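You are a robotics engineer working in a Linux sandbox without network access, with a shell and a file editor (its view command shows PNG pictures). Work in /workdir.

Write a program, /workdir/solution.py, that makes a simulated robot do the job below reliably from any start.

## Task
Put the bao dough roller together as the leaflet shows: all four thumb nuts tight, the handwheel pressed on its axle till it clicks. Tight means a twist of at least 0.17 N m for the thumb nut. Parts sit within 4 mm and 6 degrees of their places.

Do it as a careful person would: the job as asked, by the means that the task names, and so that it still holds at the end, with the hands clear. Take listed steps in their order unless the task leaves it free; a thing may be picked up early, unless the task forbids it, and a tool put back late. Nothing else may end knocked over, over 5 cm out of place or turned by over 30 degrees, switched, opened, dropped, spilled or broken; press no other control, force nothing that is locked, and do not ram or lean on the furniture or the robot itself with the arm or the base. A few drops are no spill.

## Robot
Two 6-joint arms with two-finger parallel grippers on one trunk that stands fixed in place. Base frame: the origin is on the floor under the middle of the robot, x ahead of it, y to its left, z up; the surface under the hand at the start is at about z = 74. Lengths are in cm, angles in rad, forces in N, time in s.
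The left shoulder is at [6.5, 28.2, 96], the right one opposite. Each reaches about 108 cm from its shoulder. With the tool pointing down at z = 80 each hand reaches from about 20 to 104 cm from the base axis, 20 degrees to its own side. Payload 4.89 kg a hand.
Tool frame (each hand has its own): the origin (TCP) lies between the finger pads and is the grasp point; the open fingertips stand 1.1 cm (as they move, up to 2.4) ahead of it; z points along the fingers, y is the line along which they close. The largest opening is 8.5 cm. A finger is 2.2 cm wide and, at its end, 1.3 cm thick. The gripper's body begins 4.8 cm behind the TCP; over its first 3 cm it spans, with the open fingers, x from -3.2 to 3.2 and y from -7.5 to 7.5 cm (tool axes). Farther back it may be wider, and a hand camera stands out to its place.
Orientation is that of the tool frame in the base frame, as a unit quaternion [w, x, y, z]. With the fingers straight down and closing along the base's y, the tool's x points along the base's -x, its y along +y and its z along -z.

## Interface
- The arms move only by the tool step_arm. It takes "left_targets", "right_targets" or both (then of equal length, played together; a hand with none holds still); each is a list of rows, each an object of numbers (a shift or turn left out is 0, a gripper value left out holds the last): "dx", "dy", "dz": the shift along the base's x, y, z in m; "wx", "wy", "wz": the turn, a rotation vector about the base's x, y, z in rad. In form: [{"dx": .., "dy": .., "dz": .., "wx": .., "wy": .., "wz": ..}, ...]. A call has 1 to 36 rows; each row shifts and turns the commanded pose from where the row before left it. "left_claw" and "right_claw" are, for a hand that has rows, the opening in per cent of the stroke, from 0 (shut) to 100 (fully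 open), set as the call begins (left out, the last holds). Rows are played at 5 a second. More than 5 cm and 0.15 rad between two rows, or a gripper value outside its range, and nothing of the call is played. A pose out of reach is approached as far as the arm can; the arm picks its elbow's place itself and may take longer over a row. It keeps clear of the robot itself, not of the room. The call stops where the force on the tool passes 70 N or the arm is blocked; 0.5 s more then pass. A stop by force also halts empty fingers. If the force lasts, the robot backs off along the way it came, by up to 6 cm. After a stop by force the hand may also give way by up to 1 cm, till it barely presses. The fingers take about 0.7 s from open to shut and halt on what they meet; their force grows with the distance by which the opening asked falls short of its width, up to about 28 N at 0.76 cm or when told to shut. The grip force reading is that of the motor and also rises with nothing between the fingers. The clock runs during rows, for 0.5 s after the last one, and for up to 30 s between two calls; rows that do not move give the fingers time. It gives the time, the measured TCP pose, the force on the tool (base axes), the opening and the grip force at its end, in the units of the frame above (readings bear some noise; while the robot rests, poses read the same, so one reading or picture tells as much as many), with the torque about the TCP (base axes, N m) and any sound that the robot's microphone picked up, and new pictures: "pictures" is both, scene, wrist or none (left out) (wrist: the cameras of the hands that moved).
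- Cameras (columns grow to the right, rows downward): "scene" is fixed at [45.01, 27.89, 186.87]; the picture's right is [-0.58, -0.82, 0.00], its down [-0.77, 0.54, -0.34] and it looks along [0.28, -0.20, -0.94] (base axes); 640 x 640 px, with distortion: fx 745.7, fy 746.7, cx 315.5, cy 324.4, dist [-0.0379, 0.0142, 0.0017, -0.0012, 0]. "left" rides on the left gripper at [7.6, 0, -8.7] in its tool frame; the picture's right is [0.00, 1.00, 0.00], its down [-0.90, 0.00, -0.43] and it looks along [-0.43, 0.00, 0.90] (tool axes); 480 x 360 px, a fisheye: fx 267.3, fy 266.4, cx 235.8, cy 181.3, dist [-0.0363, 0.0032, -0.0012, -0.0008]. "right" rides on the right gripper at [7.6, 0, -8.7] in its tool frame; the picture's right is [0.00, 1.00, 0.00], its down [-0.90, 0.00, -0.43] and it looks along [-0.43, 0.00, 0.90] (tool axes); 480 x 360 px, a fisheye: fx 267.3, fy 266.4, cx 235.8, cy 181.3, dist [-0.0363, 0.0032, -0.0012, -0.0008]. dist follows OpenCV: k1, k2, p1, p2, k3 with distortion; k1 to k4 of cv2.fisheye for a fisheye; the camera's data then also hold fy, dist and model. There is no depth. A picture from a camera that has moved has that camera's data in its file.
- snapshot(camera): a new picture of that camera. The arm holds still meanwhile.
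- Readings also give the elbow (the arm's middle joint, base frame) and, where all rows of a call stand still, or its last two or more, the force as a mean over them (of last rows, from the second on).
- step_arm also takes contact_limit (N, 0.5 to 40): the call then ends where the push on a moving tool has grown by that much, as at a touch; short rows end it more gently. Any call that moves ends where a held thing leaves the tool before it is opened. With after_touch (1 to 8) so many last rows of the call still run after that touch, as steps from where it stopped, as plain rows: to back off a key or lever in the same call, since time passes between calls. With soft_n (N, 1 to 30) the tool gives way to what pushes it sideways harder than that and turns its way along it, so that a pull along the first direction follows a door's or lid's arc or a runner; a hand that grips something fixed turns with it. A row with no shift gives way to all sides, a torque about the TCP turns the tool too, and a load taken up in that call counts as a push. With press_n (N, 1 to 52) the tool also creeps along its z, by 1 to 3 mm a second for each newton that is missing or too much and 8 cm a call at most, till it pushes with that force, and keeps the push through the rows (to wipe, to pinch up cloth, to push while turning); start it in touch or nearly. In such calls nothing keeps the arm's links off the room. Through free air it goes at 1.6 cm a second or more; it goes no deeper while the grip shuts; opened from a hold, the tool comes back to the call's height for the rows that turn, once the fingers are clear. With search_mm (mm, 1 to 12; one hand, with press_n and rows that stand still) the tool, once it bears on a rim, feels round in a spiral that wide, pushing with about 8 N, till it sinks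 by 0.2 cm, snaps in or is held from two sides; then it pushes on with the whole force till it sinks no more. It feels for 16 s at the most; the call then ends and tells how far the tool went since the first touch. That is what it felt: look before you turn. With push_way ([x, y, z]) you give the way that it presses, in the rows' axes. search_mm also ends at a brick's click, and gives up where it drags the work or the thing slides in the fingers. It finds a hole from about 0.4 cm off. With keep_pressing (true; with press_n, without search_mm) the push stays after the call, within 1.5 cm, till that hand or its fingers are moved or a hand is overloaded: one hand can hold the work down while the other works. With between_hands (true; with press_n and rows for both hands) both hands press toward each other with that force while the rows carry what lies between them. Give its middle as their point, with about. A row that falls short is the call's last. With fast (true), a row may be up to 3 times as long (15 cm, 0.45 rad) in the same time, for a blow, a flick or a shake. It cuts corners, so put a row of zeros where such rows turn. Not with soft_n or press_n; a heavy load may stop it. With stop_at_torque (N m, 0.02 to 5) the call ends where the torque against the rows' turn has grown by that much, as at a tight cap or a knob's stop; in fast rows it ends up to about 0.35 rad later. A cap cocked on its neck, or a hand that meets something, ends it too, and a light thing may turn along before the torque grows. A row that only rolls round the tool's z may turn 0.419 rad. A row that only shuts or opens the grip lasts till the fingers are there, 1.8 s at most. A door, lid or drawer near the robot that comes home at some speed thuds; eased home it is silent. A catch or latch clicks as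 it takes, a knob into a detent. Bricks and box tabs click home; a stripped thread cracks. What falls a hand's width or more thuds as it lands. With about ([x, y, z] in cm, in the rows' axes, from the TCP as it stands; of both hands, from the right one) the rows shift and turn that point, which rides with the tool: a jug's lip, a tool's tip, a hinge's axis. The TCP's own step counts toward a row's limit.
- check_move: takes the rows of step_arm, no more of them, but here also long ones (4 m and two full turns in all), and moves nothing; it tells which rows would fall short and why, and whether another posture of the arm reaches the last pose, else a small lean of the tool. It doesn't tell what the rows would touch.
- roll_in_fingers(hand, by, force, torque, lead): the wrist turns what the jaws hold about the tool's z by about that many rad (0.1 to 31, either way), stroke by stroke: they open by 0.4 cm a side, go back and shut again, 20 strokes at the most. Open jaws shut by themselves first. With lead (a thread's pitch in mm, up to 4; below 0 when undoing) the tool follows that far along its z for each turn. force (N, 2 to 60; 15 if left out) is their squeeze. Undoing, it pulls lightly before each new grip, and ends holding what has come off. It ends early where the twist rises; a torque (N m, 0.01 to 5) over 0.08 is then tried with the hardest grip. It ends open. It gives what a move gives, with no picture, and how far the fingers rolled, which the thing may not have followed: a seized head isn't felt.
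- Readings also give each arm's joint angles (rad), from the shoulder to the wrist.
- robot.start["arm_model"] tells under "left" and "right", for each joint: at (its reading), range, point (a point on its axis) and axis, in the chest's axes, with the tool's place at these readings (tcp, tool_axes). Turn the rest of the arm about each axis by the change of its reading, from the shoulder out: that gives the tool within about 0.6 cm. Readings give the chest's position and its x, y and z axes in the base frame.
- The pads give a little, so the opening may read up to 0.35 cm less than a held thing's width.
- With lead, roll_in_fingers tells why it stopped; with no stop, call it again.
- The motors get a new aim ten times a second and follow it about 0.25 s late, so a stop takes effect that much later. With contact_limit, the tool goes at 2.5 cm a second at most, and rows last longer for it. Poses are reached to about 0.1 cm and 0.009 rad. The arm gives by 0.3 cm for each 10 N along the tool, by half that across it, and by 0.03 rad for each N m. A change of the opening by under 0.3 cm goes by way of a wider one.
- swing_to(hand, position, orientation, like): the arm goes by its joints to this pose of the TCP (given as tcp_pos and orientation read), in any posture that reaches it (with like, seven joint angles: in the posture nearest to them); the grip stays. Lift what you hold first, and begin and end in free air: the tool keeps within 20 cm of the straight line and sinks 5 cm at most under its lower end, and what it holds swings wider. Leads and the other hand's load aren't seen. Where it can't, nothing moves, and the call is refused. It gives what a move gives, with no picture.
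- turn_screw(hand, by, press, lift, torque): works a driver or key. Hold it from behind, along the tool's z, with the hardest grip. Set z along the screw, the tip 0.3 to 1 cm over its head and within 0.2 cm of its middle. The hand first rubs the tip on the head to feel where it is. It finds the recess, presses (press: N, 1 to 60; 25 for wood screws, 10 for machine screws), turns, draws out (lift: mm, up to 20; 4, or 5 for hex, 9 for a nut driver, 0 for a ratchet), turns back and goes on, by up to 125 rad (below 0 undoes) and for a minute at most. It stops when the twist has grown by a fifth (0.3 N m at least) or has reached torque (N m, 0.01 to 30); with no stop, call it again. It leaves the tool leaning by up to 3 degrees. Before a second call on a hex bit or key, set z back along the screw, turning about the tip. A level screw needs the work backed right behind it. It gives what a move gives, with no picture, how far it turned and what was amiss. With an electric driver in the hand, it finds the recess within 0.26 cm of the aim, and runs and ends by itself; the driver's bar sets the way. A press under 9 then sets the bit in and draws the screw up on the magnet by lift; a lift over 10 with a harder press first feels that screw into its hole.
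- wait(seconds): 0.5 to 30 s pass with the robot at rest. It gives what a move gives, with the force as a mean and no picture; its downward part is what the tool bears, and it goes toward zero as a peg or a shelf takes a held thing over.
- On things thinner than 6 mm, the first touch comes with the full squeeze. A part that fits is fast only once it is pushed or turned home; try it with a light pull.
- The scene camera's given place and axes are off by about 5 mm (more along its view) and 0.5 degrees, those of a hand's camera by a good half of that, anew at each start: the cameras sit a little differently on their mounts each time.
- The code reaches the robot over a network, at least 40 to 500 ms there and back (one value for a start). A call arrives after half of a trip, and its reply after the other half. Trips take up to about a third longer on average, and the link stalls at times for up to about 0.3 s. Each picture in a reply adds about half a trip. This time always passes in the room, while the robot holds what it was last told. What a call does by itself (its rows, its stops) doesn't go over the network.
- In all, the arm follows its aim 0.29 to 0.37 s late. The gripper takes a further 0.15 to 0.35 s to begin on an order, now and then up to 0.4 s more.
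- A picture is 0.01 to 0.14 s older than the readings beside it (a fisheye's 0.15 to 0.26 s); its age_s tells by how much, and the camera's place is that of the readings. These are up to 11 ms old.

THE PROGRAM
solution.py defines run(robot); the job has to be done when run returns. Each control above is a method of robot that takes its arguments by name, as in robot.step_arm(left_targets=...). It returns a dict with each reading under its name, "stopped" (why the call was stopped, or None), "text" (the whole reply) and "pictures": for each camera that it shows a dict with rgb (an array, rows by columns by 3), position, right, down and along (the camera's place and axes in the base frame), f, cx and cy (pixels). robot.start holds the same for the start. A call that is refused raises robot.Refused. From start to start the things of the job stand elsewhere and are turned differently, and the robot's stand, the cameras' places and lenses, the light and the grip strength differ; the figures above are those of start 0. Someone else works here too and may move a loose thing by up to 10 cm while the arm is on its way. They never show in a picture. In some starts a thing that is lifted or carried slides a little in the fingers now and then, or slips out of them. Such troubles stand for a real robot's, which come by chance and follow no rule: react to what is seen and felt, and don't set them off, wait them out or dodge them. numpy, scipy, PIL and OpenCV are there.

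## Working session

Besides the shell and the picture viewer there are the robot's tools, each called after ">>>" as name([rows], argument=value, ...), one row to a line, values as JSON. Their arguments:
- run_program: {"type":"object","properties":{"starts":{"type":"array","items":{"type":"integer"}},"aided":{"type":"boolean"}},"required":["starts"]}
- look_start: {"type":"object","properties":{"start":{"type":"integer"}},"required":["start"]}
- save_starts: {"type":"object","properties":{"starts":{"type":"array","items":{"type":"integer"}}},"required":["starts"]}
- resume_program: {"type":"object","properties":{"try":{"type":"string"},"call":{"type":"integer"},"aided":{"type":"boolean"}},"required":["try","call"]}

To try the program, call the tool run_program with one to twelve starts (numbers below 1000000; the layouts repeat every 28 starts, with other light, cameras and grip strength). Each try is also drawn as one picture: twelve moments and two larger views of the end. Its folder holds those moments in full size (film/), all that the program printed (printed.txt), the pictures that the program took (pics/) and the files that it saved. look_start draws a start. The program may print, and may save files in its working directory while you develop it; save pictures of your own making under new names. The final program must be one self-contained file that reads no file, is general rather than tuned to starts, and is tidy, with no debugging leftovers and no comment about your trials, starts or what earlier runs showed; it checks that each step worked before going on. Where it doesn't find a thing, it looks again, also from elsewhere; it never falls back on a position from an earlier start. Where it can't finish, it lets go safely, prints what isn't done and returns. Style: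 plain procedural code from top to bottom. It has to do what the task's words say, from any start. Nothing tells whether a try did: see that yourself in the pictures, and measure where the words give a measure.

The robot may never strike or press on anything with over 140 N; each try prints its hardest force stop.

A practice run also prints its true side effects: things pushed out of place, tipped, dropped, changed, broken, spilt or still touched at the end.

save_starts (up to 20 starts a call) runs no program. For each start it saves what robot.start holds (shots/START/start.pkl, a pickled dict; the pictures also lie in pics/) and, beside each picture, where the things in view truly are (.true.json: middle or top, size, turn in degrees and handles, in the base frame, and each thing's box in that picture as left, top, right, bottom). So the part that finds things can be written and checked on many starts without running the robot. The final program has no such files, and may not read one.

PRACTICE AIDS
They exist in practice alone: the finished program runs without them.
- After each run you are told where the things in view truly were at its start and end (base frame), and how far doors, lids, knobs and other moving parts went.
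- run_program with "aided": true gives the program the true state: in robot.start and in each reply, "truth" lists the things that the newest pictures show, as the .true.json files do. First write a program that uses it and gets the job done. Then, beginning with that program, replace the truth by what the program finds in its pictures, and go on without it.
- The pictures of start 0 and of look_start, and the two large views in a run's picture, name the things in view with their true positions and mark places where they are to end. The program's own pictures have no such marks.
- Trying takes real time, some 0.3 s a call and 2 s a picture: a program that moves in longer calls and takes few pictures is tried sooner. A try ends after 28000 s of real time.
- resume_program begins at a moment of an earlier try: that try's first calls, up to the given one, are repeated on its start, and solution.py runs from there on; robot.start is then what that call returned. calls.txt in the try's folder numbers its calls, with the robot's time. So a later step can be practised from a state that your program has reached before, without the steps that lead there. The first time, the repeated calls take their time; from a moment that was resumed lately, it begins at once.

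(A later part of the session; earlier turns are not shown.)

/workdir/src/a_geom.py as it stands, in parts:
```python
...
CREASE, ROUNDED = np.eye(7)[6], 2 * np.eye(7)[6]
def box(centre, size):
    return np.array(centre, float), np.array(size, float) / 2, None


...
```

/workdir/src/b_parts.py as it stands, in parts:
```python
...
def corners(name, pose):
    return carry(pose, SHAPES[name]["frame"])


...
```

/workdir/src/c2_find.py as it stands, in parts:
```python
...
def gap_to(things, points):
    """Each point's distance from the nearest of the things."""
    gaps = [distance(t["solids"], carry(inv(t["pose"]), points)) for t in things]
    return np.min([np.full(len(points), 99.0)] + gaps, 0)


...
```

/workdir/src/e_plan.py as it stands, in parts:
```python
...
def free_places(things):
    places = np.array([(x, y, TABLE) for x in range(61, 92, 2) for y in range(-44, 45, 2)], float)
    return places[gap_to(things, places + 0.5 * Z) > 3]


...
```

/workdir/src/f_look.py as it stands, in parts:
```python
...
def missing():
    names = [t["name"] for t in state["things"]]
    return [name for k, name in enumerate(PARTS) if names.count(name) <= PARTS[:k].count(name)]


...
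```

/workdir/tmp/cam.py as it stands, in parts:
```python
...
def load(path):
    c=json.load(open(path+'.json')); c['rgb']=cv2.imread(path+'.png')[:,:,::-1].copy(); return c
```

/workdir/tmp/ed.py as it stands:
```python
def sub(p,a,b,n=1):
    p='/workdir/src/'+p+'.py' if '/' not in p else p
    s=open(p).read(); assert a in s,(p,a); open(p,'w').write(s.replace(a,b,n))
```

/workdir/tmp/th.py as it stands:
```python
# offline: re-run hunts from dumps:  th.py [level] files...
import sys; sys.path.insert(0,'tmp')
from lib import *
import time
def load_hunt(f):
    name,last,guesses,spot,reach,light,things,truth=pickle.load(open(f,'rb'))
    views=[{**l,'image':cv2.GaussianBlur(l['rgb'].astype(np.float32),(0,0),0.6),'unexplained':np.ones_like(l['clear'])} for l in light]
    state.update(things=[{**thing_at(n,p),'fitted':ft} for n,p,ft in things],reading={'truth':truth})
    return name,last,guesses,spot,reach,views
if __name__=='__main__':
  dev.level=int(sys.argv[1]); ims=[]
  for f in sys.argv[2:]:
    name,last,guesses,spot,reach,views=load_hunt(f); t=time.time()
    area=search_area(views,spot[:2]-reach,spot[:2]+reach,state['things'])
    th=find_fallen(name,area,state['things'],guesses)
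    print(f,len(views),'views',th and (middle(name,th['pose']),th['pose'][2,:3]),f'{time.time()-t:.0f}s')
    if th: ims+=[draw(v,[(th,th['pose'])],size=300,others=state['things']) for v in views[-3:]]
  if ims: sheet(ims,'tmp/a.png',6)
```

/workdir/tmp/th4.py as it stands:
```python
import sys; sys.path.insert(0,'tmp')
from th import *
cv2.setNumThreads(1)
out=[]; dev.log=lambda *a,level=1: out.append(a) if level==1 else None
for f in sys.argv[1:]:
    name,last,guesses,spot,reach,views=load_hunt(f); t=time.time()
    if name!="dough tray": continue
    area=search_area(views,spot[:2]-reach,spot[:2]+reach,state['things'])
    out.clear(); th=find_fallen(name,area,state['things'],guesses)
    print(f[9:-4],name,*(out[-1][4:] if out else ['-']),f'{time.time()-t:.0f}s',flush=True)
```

```bash
cd /workdir/tmp; python3 - <<'EOF'
from ed import sub
sub('b_parts','''    solids, marks = [box((0, 0, 0.2), (6.1, 10.5, 0.3))], []
    for s in (-1, 1):
        solids += [box((s * 3.14, 0, 1.27), (0.28, 10.5, 1.8)), box((0, s * 5.34, 1.27), (6.1, 0.28, 1.8))]
        for inset, z, kind in ((0.02, 0.37, ROUNDED), (0.02, 2.17, ROUNDED), (0.3, 2.17, CREASE),
                               (0.38, 0.42, CREASE)):
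''','''    solids, marks = [box((0, 0, 0.17), (6.2, 10.6, 0.24))], []
    for s in (-1, 1):
        solids += [box((s * 3.18, 0, 1.27), (0.22, 10.5, 1.8)), box((0, s * 5.38, 1.27), (6.2, 0.22, 1.8))]
        for inset, z, kind in ((0, 0.37, ROUNDED), (0, 2.19, ROUNDED), (0.22, 2.19, CREASE)):
''')
sub('g_act','if height < goal + load["snug"]:','if height < goal + load["snug"] + 0.025 * k:')
sub('e_plan','''    places = free_places(rest)
    room = np.min([gap_to(rest, places + 0.5 * Z),''','''    avoid = rest + [thing] * bool(missing())
    places = free_places(avoid)
    room = np.min([gap_to(avoid, places + 0.5 * Z),''')
sub('e_plan','''and gap_to(rest, corners(thing["name"], spot)).min() > 1.5''','''and gap_to(avoid, corners(thing["name"], spot)).min() > 1.5''')
sub('e_plan','''    """A plan that takes a fallen part to a free spot and turns it upright, or as far that way as it goes, or None."""
''','''    """A plan that takes a fallen part to a free spot and turns it upright, or as far that way as it goes, or None.

    While another part is missing, that one may lie underneath, so the spot must be a new one.
    """
''')
EOF
cd ..; (OMP_NUM_THREADS=1 python3 tmp/th4.py runs/028_start{4,6,10}/h*.pkl runs/027_start20/h*.pkl runs/030_start52/h*.pkl > tmp/o1.txt 2>&1 & OMP_NUM_THREADS=1 python3 tmp/th4.py runs/028_start12/h*.pkl runs/030_start49/h*.pkl > tmp/o2.txt 2>&1; wait); cat tmp/o1.txt tmp/o2.txt
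```

```text
start4/h0041 dough tray [ 0.222 -0.011 -0.975] 0.74 err [0.24 0.27 0.96] tilt 0 13s
start4/h0044 dough tray [0.04  0.004 0.999] 0.67 err [ 0.14  0.02 -0.22] tilt 0 11s
start6/h0057 dough tray [0.006 0.02  1.   ] 0.66 err [-0.02  0.01 -0.23] tilt 0 17s
start6/h0060 dough tray [ 0.041 -0.004  0.999] 0.71 err [ 0.02 -0.01 -0.03] tilt 0 13s
start10/h0041 dough tray [ 0.054 -0.022  0.998] 0.79 err [ 0.1   0.03 -0.2 ] tilt 0 13s
start10/h0044 dough tray [-0.051  0.005  0.999] 0.7 err [ 0.05 -0.   -0.1 ] tilt 0 12s
start10/h0074 dough tray [0.968 0.006 0.25 ] 0.59 err [-0.67  0.36  2.95] tilt 0 13s
start10/h0077 dough tray [ 0.027 -0.003 -1.   ] 0.78 err [ 0.02 -0.04  0.16] tilt 0 9s
start20/h0036 dough tray [-0.032 -0.012 -0.999] 0.87 err [ 0.06 -0.06  0.  ] tilt 0 12s
start20/h0039 dough tray [-0.018 -0.015  1.   ] 0.76 err [ 0.04  0.02 -0.14] tilt 0 9s
start52/h0034 dough tray [0.013 0.013 1.   ] 0.75 err [-0.02 -0.02 -0.12] tilt 0 11s
start52/h0037 dough tray [-0.018 -0.014  1.   ] 0.75 err [ 0.02  0.02 -0.07] tilt 0 10s
start52/h0075 dough tray [-0.352 -0.043  0.935] 0.76 err [ 0.01 -0.04 -0.07] tilt 20 13s
start52/h0078 dough tray [-0.347 -0.066  0.935] 0.71 err [ 0.04 -0.04  0.03] tilt 20 9s
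start52/h0094 dough tray [ 0.109  0.016 -0.994] 0.63 err [ 0.07 -0.12  0.04] tilt 0 9s
start52/h0097 dough tray [-0.031  0.023  0.999] 0.6 err [ 0.03 -0.04 -0.15] tilt 0 8s
start12/h0081 dough tray [-0.075 -0.002 -0.997] 0.8 err [0.16 0.15 0.04] tilt 0 15s
start12/h0084 dough tray [-0.047 -0.038  0.998] 0.69 err [ 0.06  0.01 -0.27] tilt 0 9s
start12/h0180 dough tray [0.041 0.013 0.999] 0.67 err [ 0.09  0.04 -0.28] tilt 0 13s
start12/h0183 dough tray [-0.031 -0.004  0.999] 0.7 err [ 0.08 -0.01 -0.13] tilt 0 12s
start12/h0208 dough tray [ 0.424 -0.012  0.905] 0.78 err [-0.01 -0.08  0.08] tilt 24 14s
start12/h0211 dough tray [ 0.425 -0.001  0.905] 0.72 err [-0.06 -0.06  0.13] tilt 24 11s
start12/h0247 dough tray [ 0.006  0.009 -1.   ] 0.66 err [ 0.06 -0.14 -0.11] tilt 0 15s
start12/h0250 dough tray [ 0.045 -0.01   0.999] 0.6 err [ 0.09 -0.07 -0.19] tilt 0 10s
start12/h0281 dough tray [0.084 0.003 0.996] 0.66 err [ 0.06  0.18 -0.26] tilt 0 12s
start12/h0284 dough tray [-0.035  0.024  0.999] 0.71 err [-0.01  0.12 -0.23] tilt 0 9s
start12/h0319 dough tray [ 0.424 -0.895  0.136] 0.6 err [-1.14  1.34  4.91] tilt 0 12s
start12/h0322 dough tray [-0.064 -0.01   0.998] 0.63 err [ 0.06 -0.01 -0.06] tilt 0 10s
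start12/h0354 dough tray [-0.97   0.011  0.242] 0.52 err [-0.93 -0.12  2.52] tilt 0 9s
start12/h0357 dough tray [ 0.028 -0.018  0.999] 0.78 err [-0.07  0.1  -0.2 ] tilt 0 7s
start49/h0083 dough tray [ 0.025 -0.017  1.   ] 0.63 err [ 0.11  0.05 -0.31] tilt 0 9s
start49/h0086 dough tray [-0.016  0.006  1.   ] 0.63 err [ 0.08  0.05 -0.15] tilt 0 8s
start49/h0111 dough tray [-0.222  0.015  0.975] 0.75 err [ 0.05 -0.01 -0.08] tilt 10 10s
start49/h0114 dough tray [-0.218 -0.009  0.976] 0.64 err [0.   0.06 0.02] tilt 10 7s
start49/h0130 dough tray [ 0.022 -0.011  1.   ] 0.65 err [ 0.15  0.05 -0.27] tilt 0 10s
start49/h0133 dough tray [-0.014  0.013  1.   ] 0.62 err [ 0.09  0.02 -0.18] tilt 0 9s
```

```bash
cd /workdir/tmp; python3 - <<'EOF'
from ed import sub
sub('b_parts','''(0.22, 2.19, CREASE)):''','''(0.23, 2.19, CREASE), (0.48, 0.42, CREASE)):''')
EOF
cd ..; (OMP_NUM_THREADS=1 python3 tmp/th4.py runs/028_start{4,6,10}/h*.pkl runs/027_start20/h*.pkl runs/030_start52/h*.pkl > tmp/o1.txt 2>&1 & OMP_NUM_THREADS=1 python3 tmp/th4.py runs/028_start12/h*.pkl runs/030_start49/h*.pkl > tmp/o2.txt 2>&1; wait); cat tmp/o1.txt tmp/o2.txt
```

```text
start4/h0041 dough tray [-0.016  0.01   1.   ] 0.63 err [0.07 0.05 0.17] tilt 0 12s
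start4/h0044 dough tray [-0.003 -0.008  1.   ] 0.59 err [0.06 0.05 0.07] tilt 0 11s
start6/h0057 dough tray [0.058 0.005 0.998] 0.68 err [-0.02 -0.03  0.  ] tilt 0 17s
start6/h0060 dough tray [-0.035  0.008  0.999] 0.68 err [ 0.01 -0.02  0.  ] tilt 0 12s
start10/h0041 dough tray [-0.079  0.01   0.997] 0.71 err [ 0.05 -0.   -0.07] tilt 0 14s
start10/h0044 dough tray [-0.063  0.023  0.998] 0.63 err [ 0.04 -0.02 -0.06] tilt 0 9s
start10/h0074 dough tray [0.018 0.006 1.   ] 0.69 err [0.08 0.03 0.13] tilt 0 14s
start10/h0077 dough tray [0.017 0.005 1.   ] 0.68 err [0.08 0.05 0.14] tilt 0 8s
start20/h0036 dough tray [-0.015 -0.005  1.   ] 0.79 err [-0.06  0.06  0.2 ] tilt 0 8s
start20/h0039 dough tray [0.015 0.02  1.   ] 0.69 err [-0.02  0.05  0.1 ] tilt 0 8s
start52/h0034 dough tray [0.02  0.021 1.   ] 0.75 err [-0.01  0.02 -0.06] tilt 0 13s
start52/h0037 dough tray [0.017 0.016 1.   ] 0.71 err [ 0.01  0.03 -0.07] tilt 0 9s
start52/h0075 dough tray [0.313 0.041 0.949] 0.63 err [ 0.08 -0.08 -0.12] tilt 20 12s
start52/h0078 dough tray [0.34  0.06  0.938] 0.62 err [ 0.04 -0.05  0.  ] tilt 20 8s
start52/h0094 dough tray [0.005 0.032 0.999] 0.62 err [-0.03  0.08 -0.17] tilt 0 12s
start52/h0097 dough tray [ 0.016 -0.024  1.   ] 0.57 err [ 0.04 -0.04 -0.13] tilt 0 13s
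start12/h0081 dough tray [0.051 0.03  0.998] 0.66 err [ 0.02  0.04 -0.2 ] tilt 0 12s
start12/h0084 dough tray [-0.046 -0.029  0.999] 0.65 err [ 0.01  0.05 -0.17] tilt 0 10s
start12/h0180 dough tray [0.046 0.03  0.998] 0.61 err [ 0.02  0.01 -0.16] tilt 0 13s
start12/h0183 dough tray [-0.057 -0.01   0.998] 0.6 err [ 0.03  0.05 -0.04] tilt 0 9s
start12/h0208 dough tray [ 0.413 -0.     0.911] 0.66 err [-0.04 -0.01  0.1 ] tilt 24 15s
start12/h0211 dough tray [ 0.408 -0.004  0.913] 0.62 err [-0.03 -0.02  0.11] tilt 24 10s
start12/h0247 dough tray [-0.069  0.01   0.998] 0.64 err [ 0.06 -0.08 -0.22] tilt 0 14s
start12/h0250 dough tray [-0.008 -0.017  1.   ] 0.59 err [-0.06 -0.06 -0.16] tilt 0 10s
start12/h0281 dough tray [ 0.041 -0.016  0.999] 0.62 err [ 0.08  0.14 -0.05] tilt 0 9s
start12/h0284 dough tray [0.044 0.017 0.999] 0.61 err [-0.04  0.13  0.  ] tilt 0 7s
start12/h0319 dough tray [-0.036 -0.05   0.998] 0.6 err [ 0.02 -0.08 -0.09] tilt 0 11s
start12/h0322 dough tray [0.043 0.017 0.999] 0.61 err [ 0.03 -0.    0.07] tilt 0 10s
start12/h0354 dough tray [-0.006  0.013  1.   ] 0.68 err [-0.01 -0.01  0.18] tilt 0 9s
start12/h0357 dough tray [ 0.011 -0.006  1.   ] 0.7 err [-0.01  0.    0.24] tilt 0 9s
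start49/h0083 dough tray [ 0.016  0.001 -1.   ] 0.63 err [ 0.1  -0.02  0.02] tilt 0 8s
start49/h0086 dough tray [-0.05  -0.02   0.999] 0.59 err [ 0.05 -0.   -0.16] tilt 0 11s
start49/h0111 dough tray [-0.204  0.011  0.979] 0.68 err [ 0.08 -0.03 -0.03] tilt 10 15s
start49/h0114 dough tray [-0.206 -0.031  0.978] 0.55 err [ 0.03 -0.02  0.1 ] tilt 10 11s
start49/h0130 dough tray [-0.057  0.029  0.998] 0.63 err [ 0.06 -0.01 -0.12] tilt 0 13s
start49/h0133 dough tray [0.04  0.019 0.999] 0.62 err [ 0.05 -0.03 -0.08] tilt 0 11s
```

```bash
cd /workdir; ls; wc -l src/*; ls tmp | head -100; ls runs | tail -30
```

```text
pics
runs
shots
solution.py
src
start0
tmp
  147 src/a_geom.py
  150 src/b_parts.py
  205 src/c2_find.py
  172 src/c_vision.py
   93 src/d_motion.py
  260 src/e_plan.py
  175 src/f_look.py
  355 src/g_act.py
 1557 total
a.png
b.png
base_lib.py
build.py
cad.py
cal0.pkl
cal1.pkl
cam.py
dev.py
devlib.py
e1.py
e2.py
ed.py
hv.py
l.txt
layouts.pkl
lib.py
m0.png
m12.png
m18.png
m24.png
m6.png
n0.txt
n17.txt
n22.txt
n5.txt
names.py
o1.txt
o2.txt
ov.py
p0.txt
p1.txt
prof
src_025
stat.py
surv.py
survey_run.py
t1.py
t10.py
t11.py
t12.py
t13.py
t14.py
t15.py
t16.py
t17.py
t18.py
t19.py
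t19b.py
t19c.py
t2.py
t3.py
t4.py
t5.py
t6.py
t7.py
t8.py
t9.py
th.py
th2.py
th3.py
th4.py
x_drop.py
x_hyst.py
x_probe.py
x_survey.py
z.py
zoom.py
025_start17
025_start22
025_start5
026_start1
026_start13
026_start20
026_start9
027_start1
027_start20
028_start10
028_start11
028_start12
028_start2
028_start4
028_start6
028_start8
029_start12
029_start30
029_start32
029_start34
029_start36
029_start38
029_start39
029_start42
030_start43
030_start46
030_start47
030_start49
030_start51
030_start52
```

```bash
cd /workdir; cat src/a_geom.py src/b_parts.py
```

```text
from functools import cache
from itertools import islice, product

import cv2
import numpy as np
from scipy.ndimage import maximum_filter1d
from scipy.spatial.transform import Rotation

X, Y, Z = np.eye(3)


# ---------------------------------------------------------------- poses (4 x 4, cm)

def shift(*p):
    T = np.eye(4)
    T[:3, 3] = np.ravel(p)
    return T


def turn(vector):
    T = np.eye(4)
    T[:3, :3] = cv2.Rodrigues(np.array(vector, float))[0]
    return T


def inv(T):
    return np.linalg.inv(T)


def carry(T, points):
    return np.asarray(points, float) @ T[:3, :3].T + T[:3, 3]


def rotvec(T):
    return Rotation.from_matrix(T[:3, :3]).as_rotvec()


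def nudge(step):
    """The pose of a small shift (step[:3]) and turn (step[3:])."""
    return shift(step[:3]) @ turn(step[3:])


def length(v):
    return np.linalg.norm(v, axis=-1)


def unit(v):
    return v / (length(v)[..., None] + 1e-12)


def tilt_of(cosine):
    return np.arccos(np.clip(cosine, -1, 1))


# ---------------------------------------------------------------- shapes

# An edge sample is a point, a direction and a kind: plain, a crease that may be faint, or rounded off.
CREASE, ROUNDED = np.eye(7)[6], 2 * np.eye(7)[6]


def box(centre, size):
    return np.array(centre, float), np.array(size, float) / 2, None


def rod(centre, axis, diameter, long):
    half = np.full(3, diameter / 2)
    half[axis] = long / 2
    return np.array(centre, float), half, axis


def line(a, b, spacing=0.25):
    a, b = np.array(a, float), np.array(b, float)
    n = max(1, int(length(b - a) / spacing + 0.37))
    points = a + np.outer((np.arange(n) + 0.5) / n, b - a)
    return np.hstack([points, np.tile(unit(b - a), (n, 1)), np.zeros((n, 1))])


def ring(centre, axis, diameter, n=24):
    angle = np.arange(n)[:, None] * 2 * np.pi / n
    a, b = np.delete(np.eye(3), axis, 0)
    points = centre + diameter / 2 * (np.cos(angle) * a + np.sin(angle) * b)
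    return np.hstack([points, np.cos(angle) * b - np.sin(angle) * a, np.zeros((n, 1))])


def rims(solid, spacing=0.25):
    """The sharp edges of a box or a rod."""
    centre, half, axis = solid
    edges = []
    if axis is None:
        for k in range(3):
            a, b, c = np.roll(np.diag(half), k, 0)
            edges += [line(centre + s * b + t * c - a, centre + s * b + t * c + a, spacing)
                      for s in (-1, 1) for t in (-1, 1)]
    else:
        along, diameter = half[axis] * np.eye(3)[axis], 2 * half[axis - 1]
        edges = [ring(centre + s * along, axis, diameter, int(10 * diameter + 6.37)) for s in (-1, 1)]
    return np.vstack(edges) + CREASE


def rectangle(centre, size):
    corners = [centre + np.array([s * size[0], t * size[1], 0]) / 2 for s, t in ((-1, -1), (1, -1), (1, 1), (-1, 1))]
    return np.vstack([line(corners[k - 1], corners[k]) for k in range(4)])


def outline(shape, eye):
    """All edge samples of a shape, with the flanks of its rods as seen from the eye."""
    edges = [shape["edges"]]
    for centre, half, axis in shape["solids"]:
        if axis is not None:
            along, radius = np.eye(3)[axis], half[axis - 1]
            toward = (eye - centre) * (1 - along)
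            if length(toward) > 1.5 * radius:
                sine = radius / length(toward)
                for side in (-1, 1):
                    flank = centre + radius * (sine * unit(toward)
                                               + side * np.sqrt(1 - sine ** 2) * np.cross(along, unit(toward)))
                    edges.append(line(flank - half * along, flank + half * along))
    return np.vstack(edges)


def hidden(solids, points, eye, grow=-0.03):
    """Which of the points the solids hide from the eye."""
    ray = eye - points + 1e-9
    out = np.zeros(len(points), bool)
    for centre, half, axis in solids:
        q, half = points - centre, half + grow
        t1, t2 = (-half - q) / ray, (half - q) / ray
        enter, leave = np.minimum(t1, t2).max(1), np.maximum(t1, t2).min(1)
        if axis is not None:
            flat_q, flat_ray = np.delete(q, axis, 1), np.delete(ray, axis, 1)
            a, b = (flat_ray ** 2).sum(1), (flat_q * flat_ray).sum(1)
            root = np.sqrt(np.maximum(b * b - a * ((flat_q ** 2).sum(1) - half[axis - 1] ** 2), 0))
            enter, leave = np.maximum(enter, (-b - root) / a), np.minimum(leave, (-b + root) / a)
        out |= (leave > np.maximum(enter, 0)) & (enter < 1)
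    return out


def distance(solids, points):
    """Each point's distance from the nearest of the solids; 0 inside."""
    columns = points.reshape(-1, 3).T.copy()
    nearest = np.full(columns.shape[1], np.inf)
    for centre, half, axis in solids:
        q = np.abs(columns - centre[:, None])
        if axis is not None:
            q[axis - 1], q[axis - 2] = np.hypot(q[axis - 1], q[axis - 2]), 0
        nearest = np.minimum(nearest, (np.maximum(q - half[:, None], 0) ** 2).sum(0))
    return np.sqrt(nearest).reshape(points.shape[:-1])


# ---------------------------------------------------------------- the gripper

# The hand camera's pose in the tool's frame by its drawing; the true one is measured at each start.
MOUNT = nudge(np.array([7.63, 0, -8.68, -0.3487, -0.3487, 1.5415]))


def tip_length(gap):
    """How far the fingertips stand ahead of the TCP at this opening."""
    return np.interp(gap, [0, 1.2, 2.45, 3.83, 5.52, 6.83, 8.52], [2.38, 2.43, 2.40, 2.28, 2.02, 1.67, 1.08])


def fingers(gap):
    tip = tip_length(gap)
    return [solid for side in (-1, 1) for solid in (box((0, side * (gap / 2 + 0.375), tip - 0.3), (2.2, 0.75, 0.6)),
                                                    box((0, side * (gap / 2 + 0.65), tip - 2.45), (2.2, 1.3, 3.7)),
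                                                    box((0, side * (gap / 2 + 1.5), tip - 5.0), (3, 3, 2)))]


def blinds(gap):
    """What of the gripper stands in its own camera's view."""
    return fingers(gap) + [box((0, 0, -7.1), (4.4, 8, 4.6))] + [box((0, y, -6.3), (2.8, 1.6, 5.8)) for y in (-6.7, 6.7)]


@cache
def hand_shape(gap):
    """The fingers with their links, the gripper's body, the camera with its bracket, and the wrist."""
    end = np.interp(gap, [1, 3.4, 7.3], [0.4, 1.0, 2.7])
    solids = fingers(gap) + [box((0, side * (gap / 2 + 2.95), -end - 3), (1.8, 1.6, 6)) for side in (-1, 1)]
    solids += [box((0, 0, -6.4), (6.4, 10, 3.2)), box((8.05, 0, -9.95), (3.5, 3.6, 3.3)),
               box((0.5, 0, -10.3), (12, 3.6, 4)), box((0, 0, -17), (7.6, 7.6, 18))]
    return solids, np.vstack([rims(solid, 0.5)[:, :3] for solid in solids])


# ---------------------------------------------------------------- the things
# Each is drawn as it sits in the finished roller, with its origin under its middle:
# x runs from the feed shelf to the dough tray, y to the left, z up.

TABLE = 74.0
STUDS = [(u, v) for v in (7, -7) for u in (-2.4, 2.4)]
STUD_TOP = 11.6


def shape_of(colour, solids, marks=(), plain=None):
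    """solids make up the body; the edges are those of the first plain of them and the marks."""
    return {"colour": colour, "solids": solids, "edges": np.vstack([*map(rims, solids[:plain]), *marks]),
            "frame": np.vstack([rims(solid)[:, :3] for solid in solids])}


def base_shape():
    plate = box((0.3, 0, 0.5), (22.6, 17.6, 0.5))
    posts = [box((-7.1, v, 2.65), (4.1, 1.05, 3.8)) for v in (-5, 5)]
    pins = [rod((-7.1, v, 5.25), 2, 0.55, 1.3) for v in (-5, 5)]
    studs = [rod((u, v, 6.1), 2, 0.77, 10.7) for u, v in STUDS]
    rails = [((7.48, s * 5.93, 1.5), (3.8, 0.34)) for s in (-1, 1)]
    rails += [((7.48 + s * 3.69, 0, 1.5), (0.34, 7)) for s in (-1, 1)]
    tabs = [((8, s * 9.9, 0.37), (2.3, 2.05)) for s in (-1, 1)]
    low = [box((c[0], c[1], c[2] / 2), (*size, c[2])) for c, size in rails + tabs]
    marks = [rectangle(*r) for r in rails + tabs] + [ring((u, v, STUD_TOP), 2, 0.6, 12) for u, v in STUDS]
    return shape_of("red", [plate] + posts + pins + studs + low, marks, plain=3)


def block_shape(colour, height, grooves):
    """grooves: the heights of the faces that have a half-round bearing."""
    marks = [ring((u, 0, z), 2, 0.95) for u in (-2.4, 2.4) for z in (0, height)]
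    for z in grooves:
        marks += [line((u, -0.8, z), (u, 0.8, z), 0.2) for u in (-0.5, 0.5)]
        for v in (-0.8, 0.8):
            arc = ring((0, v, z), 1, 1.0)
            marks.append(arc[(arc[:, 2] > 0.1) & (arc[:, 2] < height - 0.1)])
    shape = shape_of(colour, [box((0, 0, height / 2), (6.6, 1.6, height))], marks)
    edges = shape["edges"]
    cut = (np.abs(edges[:, 0]) < 0.5) & (edges[:, 6] > 0) & np.isin(edges[:, 2].round(2), grooves)
    return {**shape, "edges": edges[~cut]}


def tray_shape():
    """Its corners are round, so only the straight parts of its edges are drawn."""
    solids, marks = [box((0, 0, 0.17), (6.2, 10.6, 0.24))], []
    for s in (-1, 1):
        solids += [box((s * 3.18, 0, 1.27), (0.22, 10.5, 1.8)), box((0, s * 5.38, 1.27), (6.2, 0.22, 1.8))]
        for inset, z, kind in ((0, 0.37, ROUNDED), (0, 2.19, ROUNDED), (0.23, 2.19, CREASE), (0.48, 0.42, CREASE)):
            marks += [line((s * (3.3 - inset), -4.9, z), (s * (3.3 - inset), 4.9, z)) + kind,
                      line((-2.7, s * (5.5 - inset), z), (2.7, s * (5.5 - inset), z)) + kind]
    return shape_of("blue", solids, marks, plain=0)


def roller_solids(right_end, x=0.0, z=1.8):
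    return [rod((x, 0, z), 1, 3.6, 11.8), rod((x, (8.2 - right_end) / 2, z), 1, 0.98, 8.2 + right_end)]


REST = box((0, 0, 0.25), (11.6, 13.8, 0.5))
SHAPES = {
    "base": base_shape(),
    "leaflet": shape_of("pale", [box((14.85, 0, -0.1), (29.7, 42, 0.2))]),
    "full rest": shape_of("wood", [REST] + roller_solids(8.2, -3.3, 2.3) + roller_solids(8.2, 3.3, 2.3)),
    "rest": shape_of("wood", [REST] + [box((0, v, 0.9), (11, 1.0, 0.9)) for v in (-4.8, 4.8)], plain=1),
    "dough tray": tray_shape(),
    "feed shelf": shape_of("grey", [box((0, 0, 0.2), (7.2, 12, 0.4))]
                           + [box((0, v, 1), (7.2, 0.3, 2)) for v in (-5.85, 5.85)],
                           [ring((0, v, z), 2, 0.75) for v in (-5, 5) for z in (0, 0.4)]),
    "brass block": block_shape("gold", 2.6, [2.6]),
    "white block": block_shape("pale", 4.0, [0, 4.0]),
    "black block": block_shape("dark", 2.4, [0]),
    "wooden roller": shape_of("wood", roller_solids(8.2)),
    "steel roller": shape_of("grey", roller_solids(10.6)),
    "finger guard": shape_of("pale", [box((0, 0, 0.2), (6.6, 16, 0.4)), box((0, 0, 1.15), (1.3, 4.9, 1.5))],
                             [ring((u, v, z), 2, 0.96) for u, v in STUDS for z in (0, 0.4)]),
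    "thumb nut": shape_of("gold", [rod((0, 0, 0.84), 2, 2.12, 1.04), rod((0, 0, 0.16), 2, 1.9, 0.32)],
                          [ring(1.36 * Z, 2, 2.12) + CREASE, ring(1.42 * Z, 2, 0.8),
                           ring(0 * Z, 2, 1.92) + CREASE, ring(0 * Z, 2, 0.92)], plain=0),
    "handwheel": shape_of("red", [rod((0, 0, 0.85), 2, 5.6, 1.6), rod((1.75, 0, 2.9), 2, 1.36, 2.5)]),
}


def thing_at(name, pose):
    return {**SHAPES[name], "name": name, "pose": pose, "fitted": False, "disturbed": False}


def corners(name, pose):
    return carry(pose, SHAPES[name]["frame"])


def middle(name, pose):
    points = corners(name, pose)
    return (points.min(0) + points.max(0)) / 2


def grounded(name, pose):
    """The pose shifted so that the thing has its middle over the origin and its lowest point at height 0."""
    return shift(*-middle(name, pose)[:2], -corners(name, pose)[:, 2].min()) @ pose


def upright_lies(name):
    """A part stands on the table; a roller may also lie on its rest."""
    return [np.eye(4)] + [shift(0, 0, 0.5)] * ("roller" in name)


@cache
def fallen_lies(name):
    """The ways in which a part may lie or lean after a fall, without those that look alike."""
    most = 45 if "roller" in name else 90 if name == "white block" else 180
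    lies = []
    for tilt in np.radians(np.arange(0, most + 1, 15)):
        n = 2 * int(4 * np.sin(tilt) + 0.9) or 0.5
        headings = {"thumb nut": [0], "wooden roller": [0], "steel roller": [0, np.pi],
                    "handwheel": np.arange(2 * n) * np.pi / n}.get(name, np.arange(n) * np.pi / n)
        lies += [grounded(name, turn(tilt * np.array([np.cos(a), np.sin(a), 0]))) for a in headings]
    return lies
```

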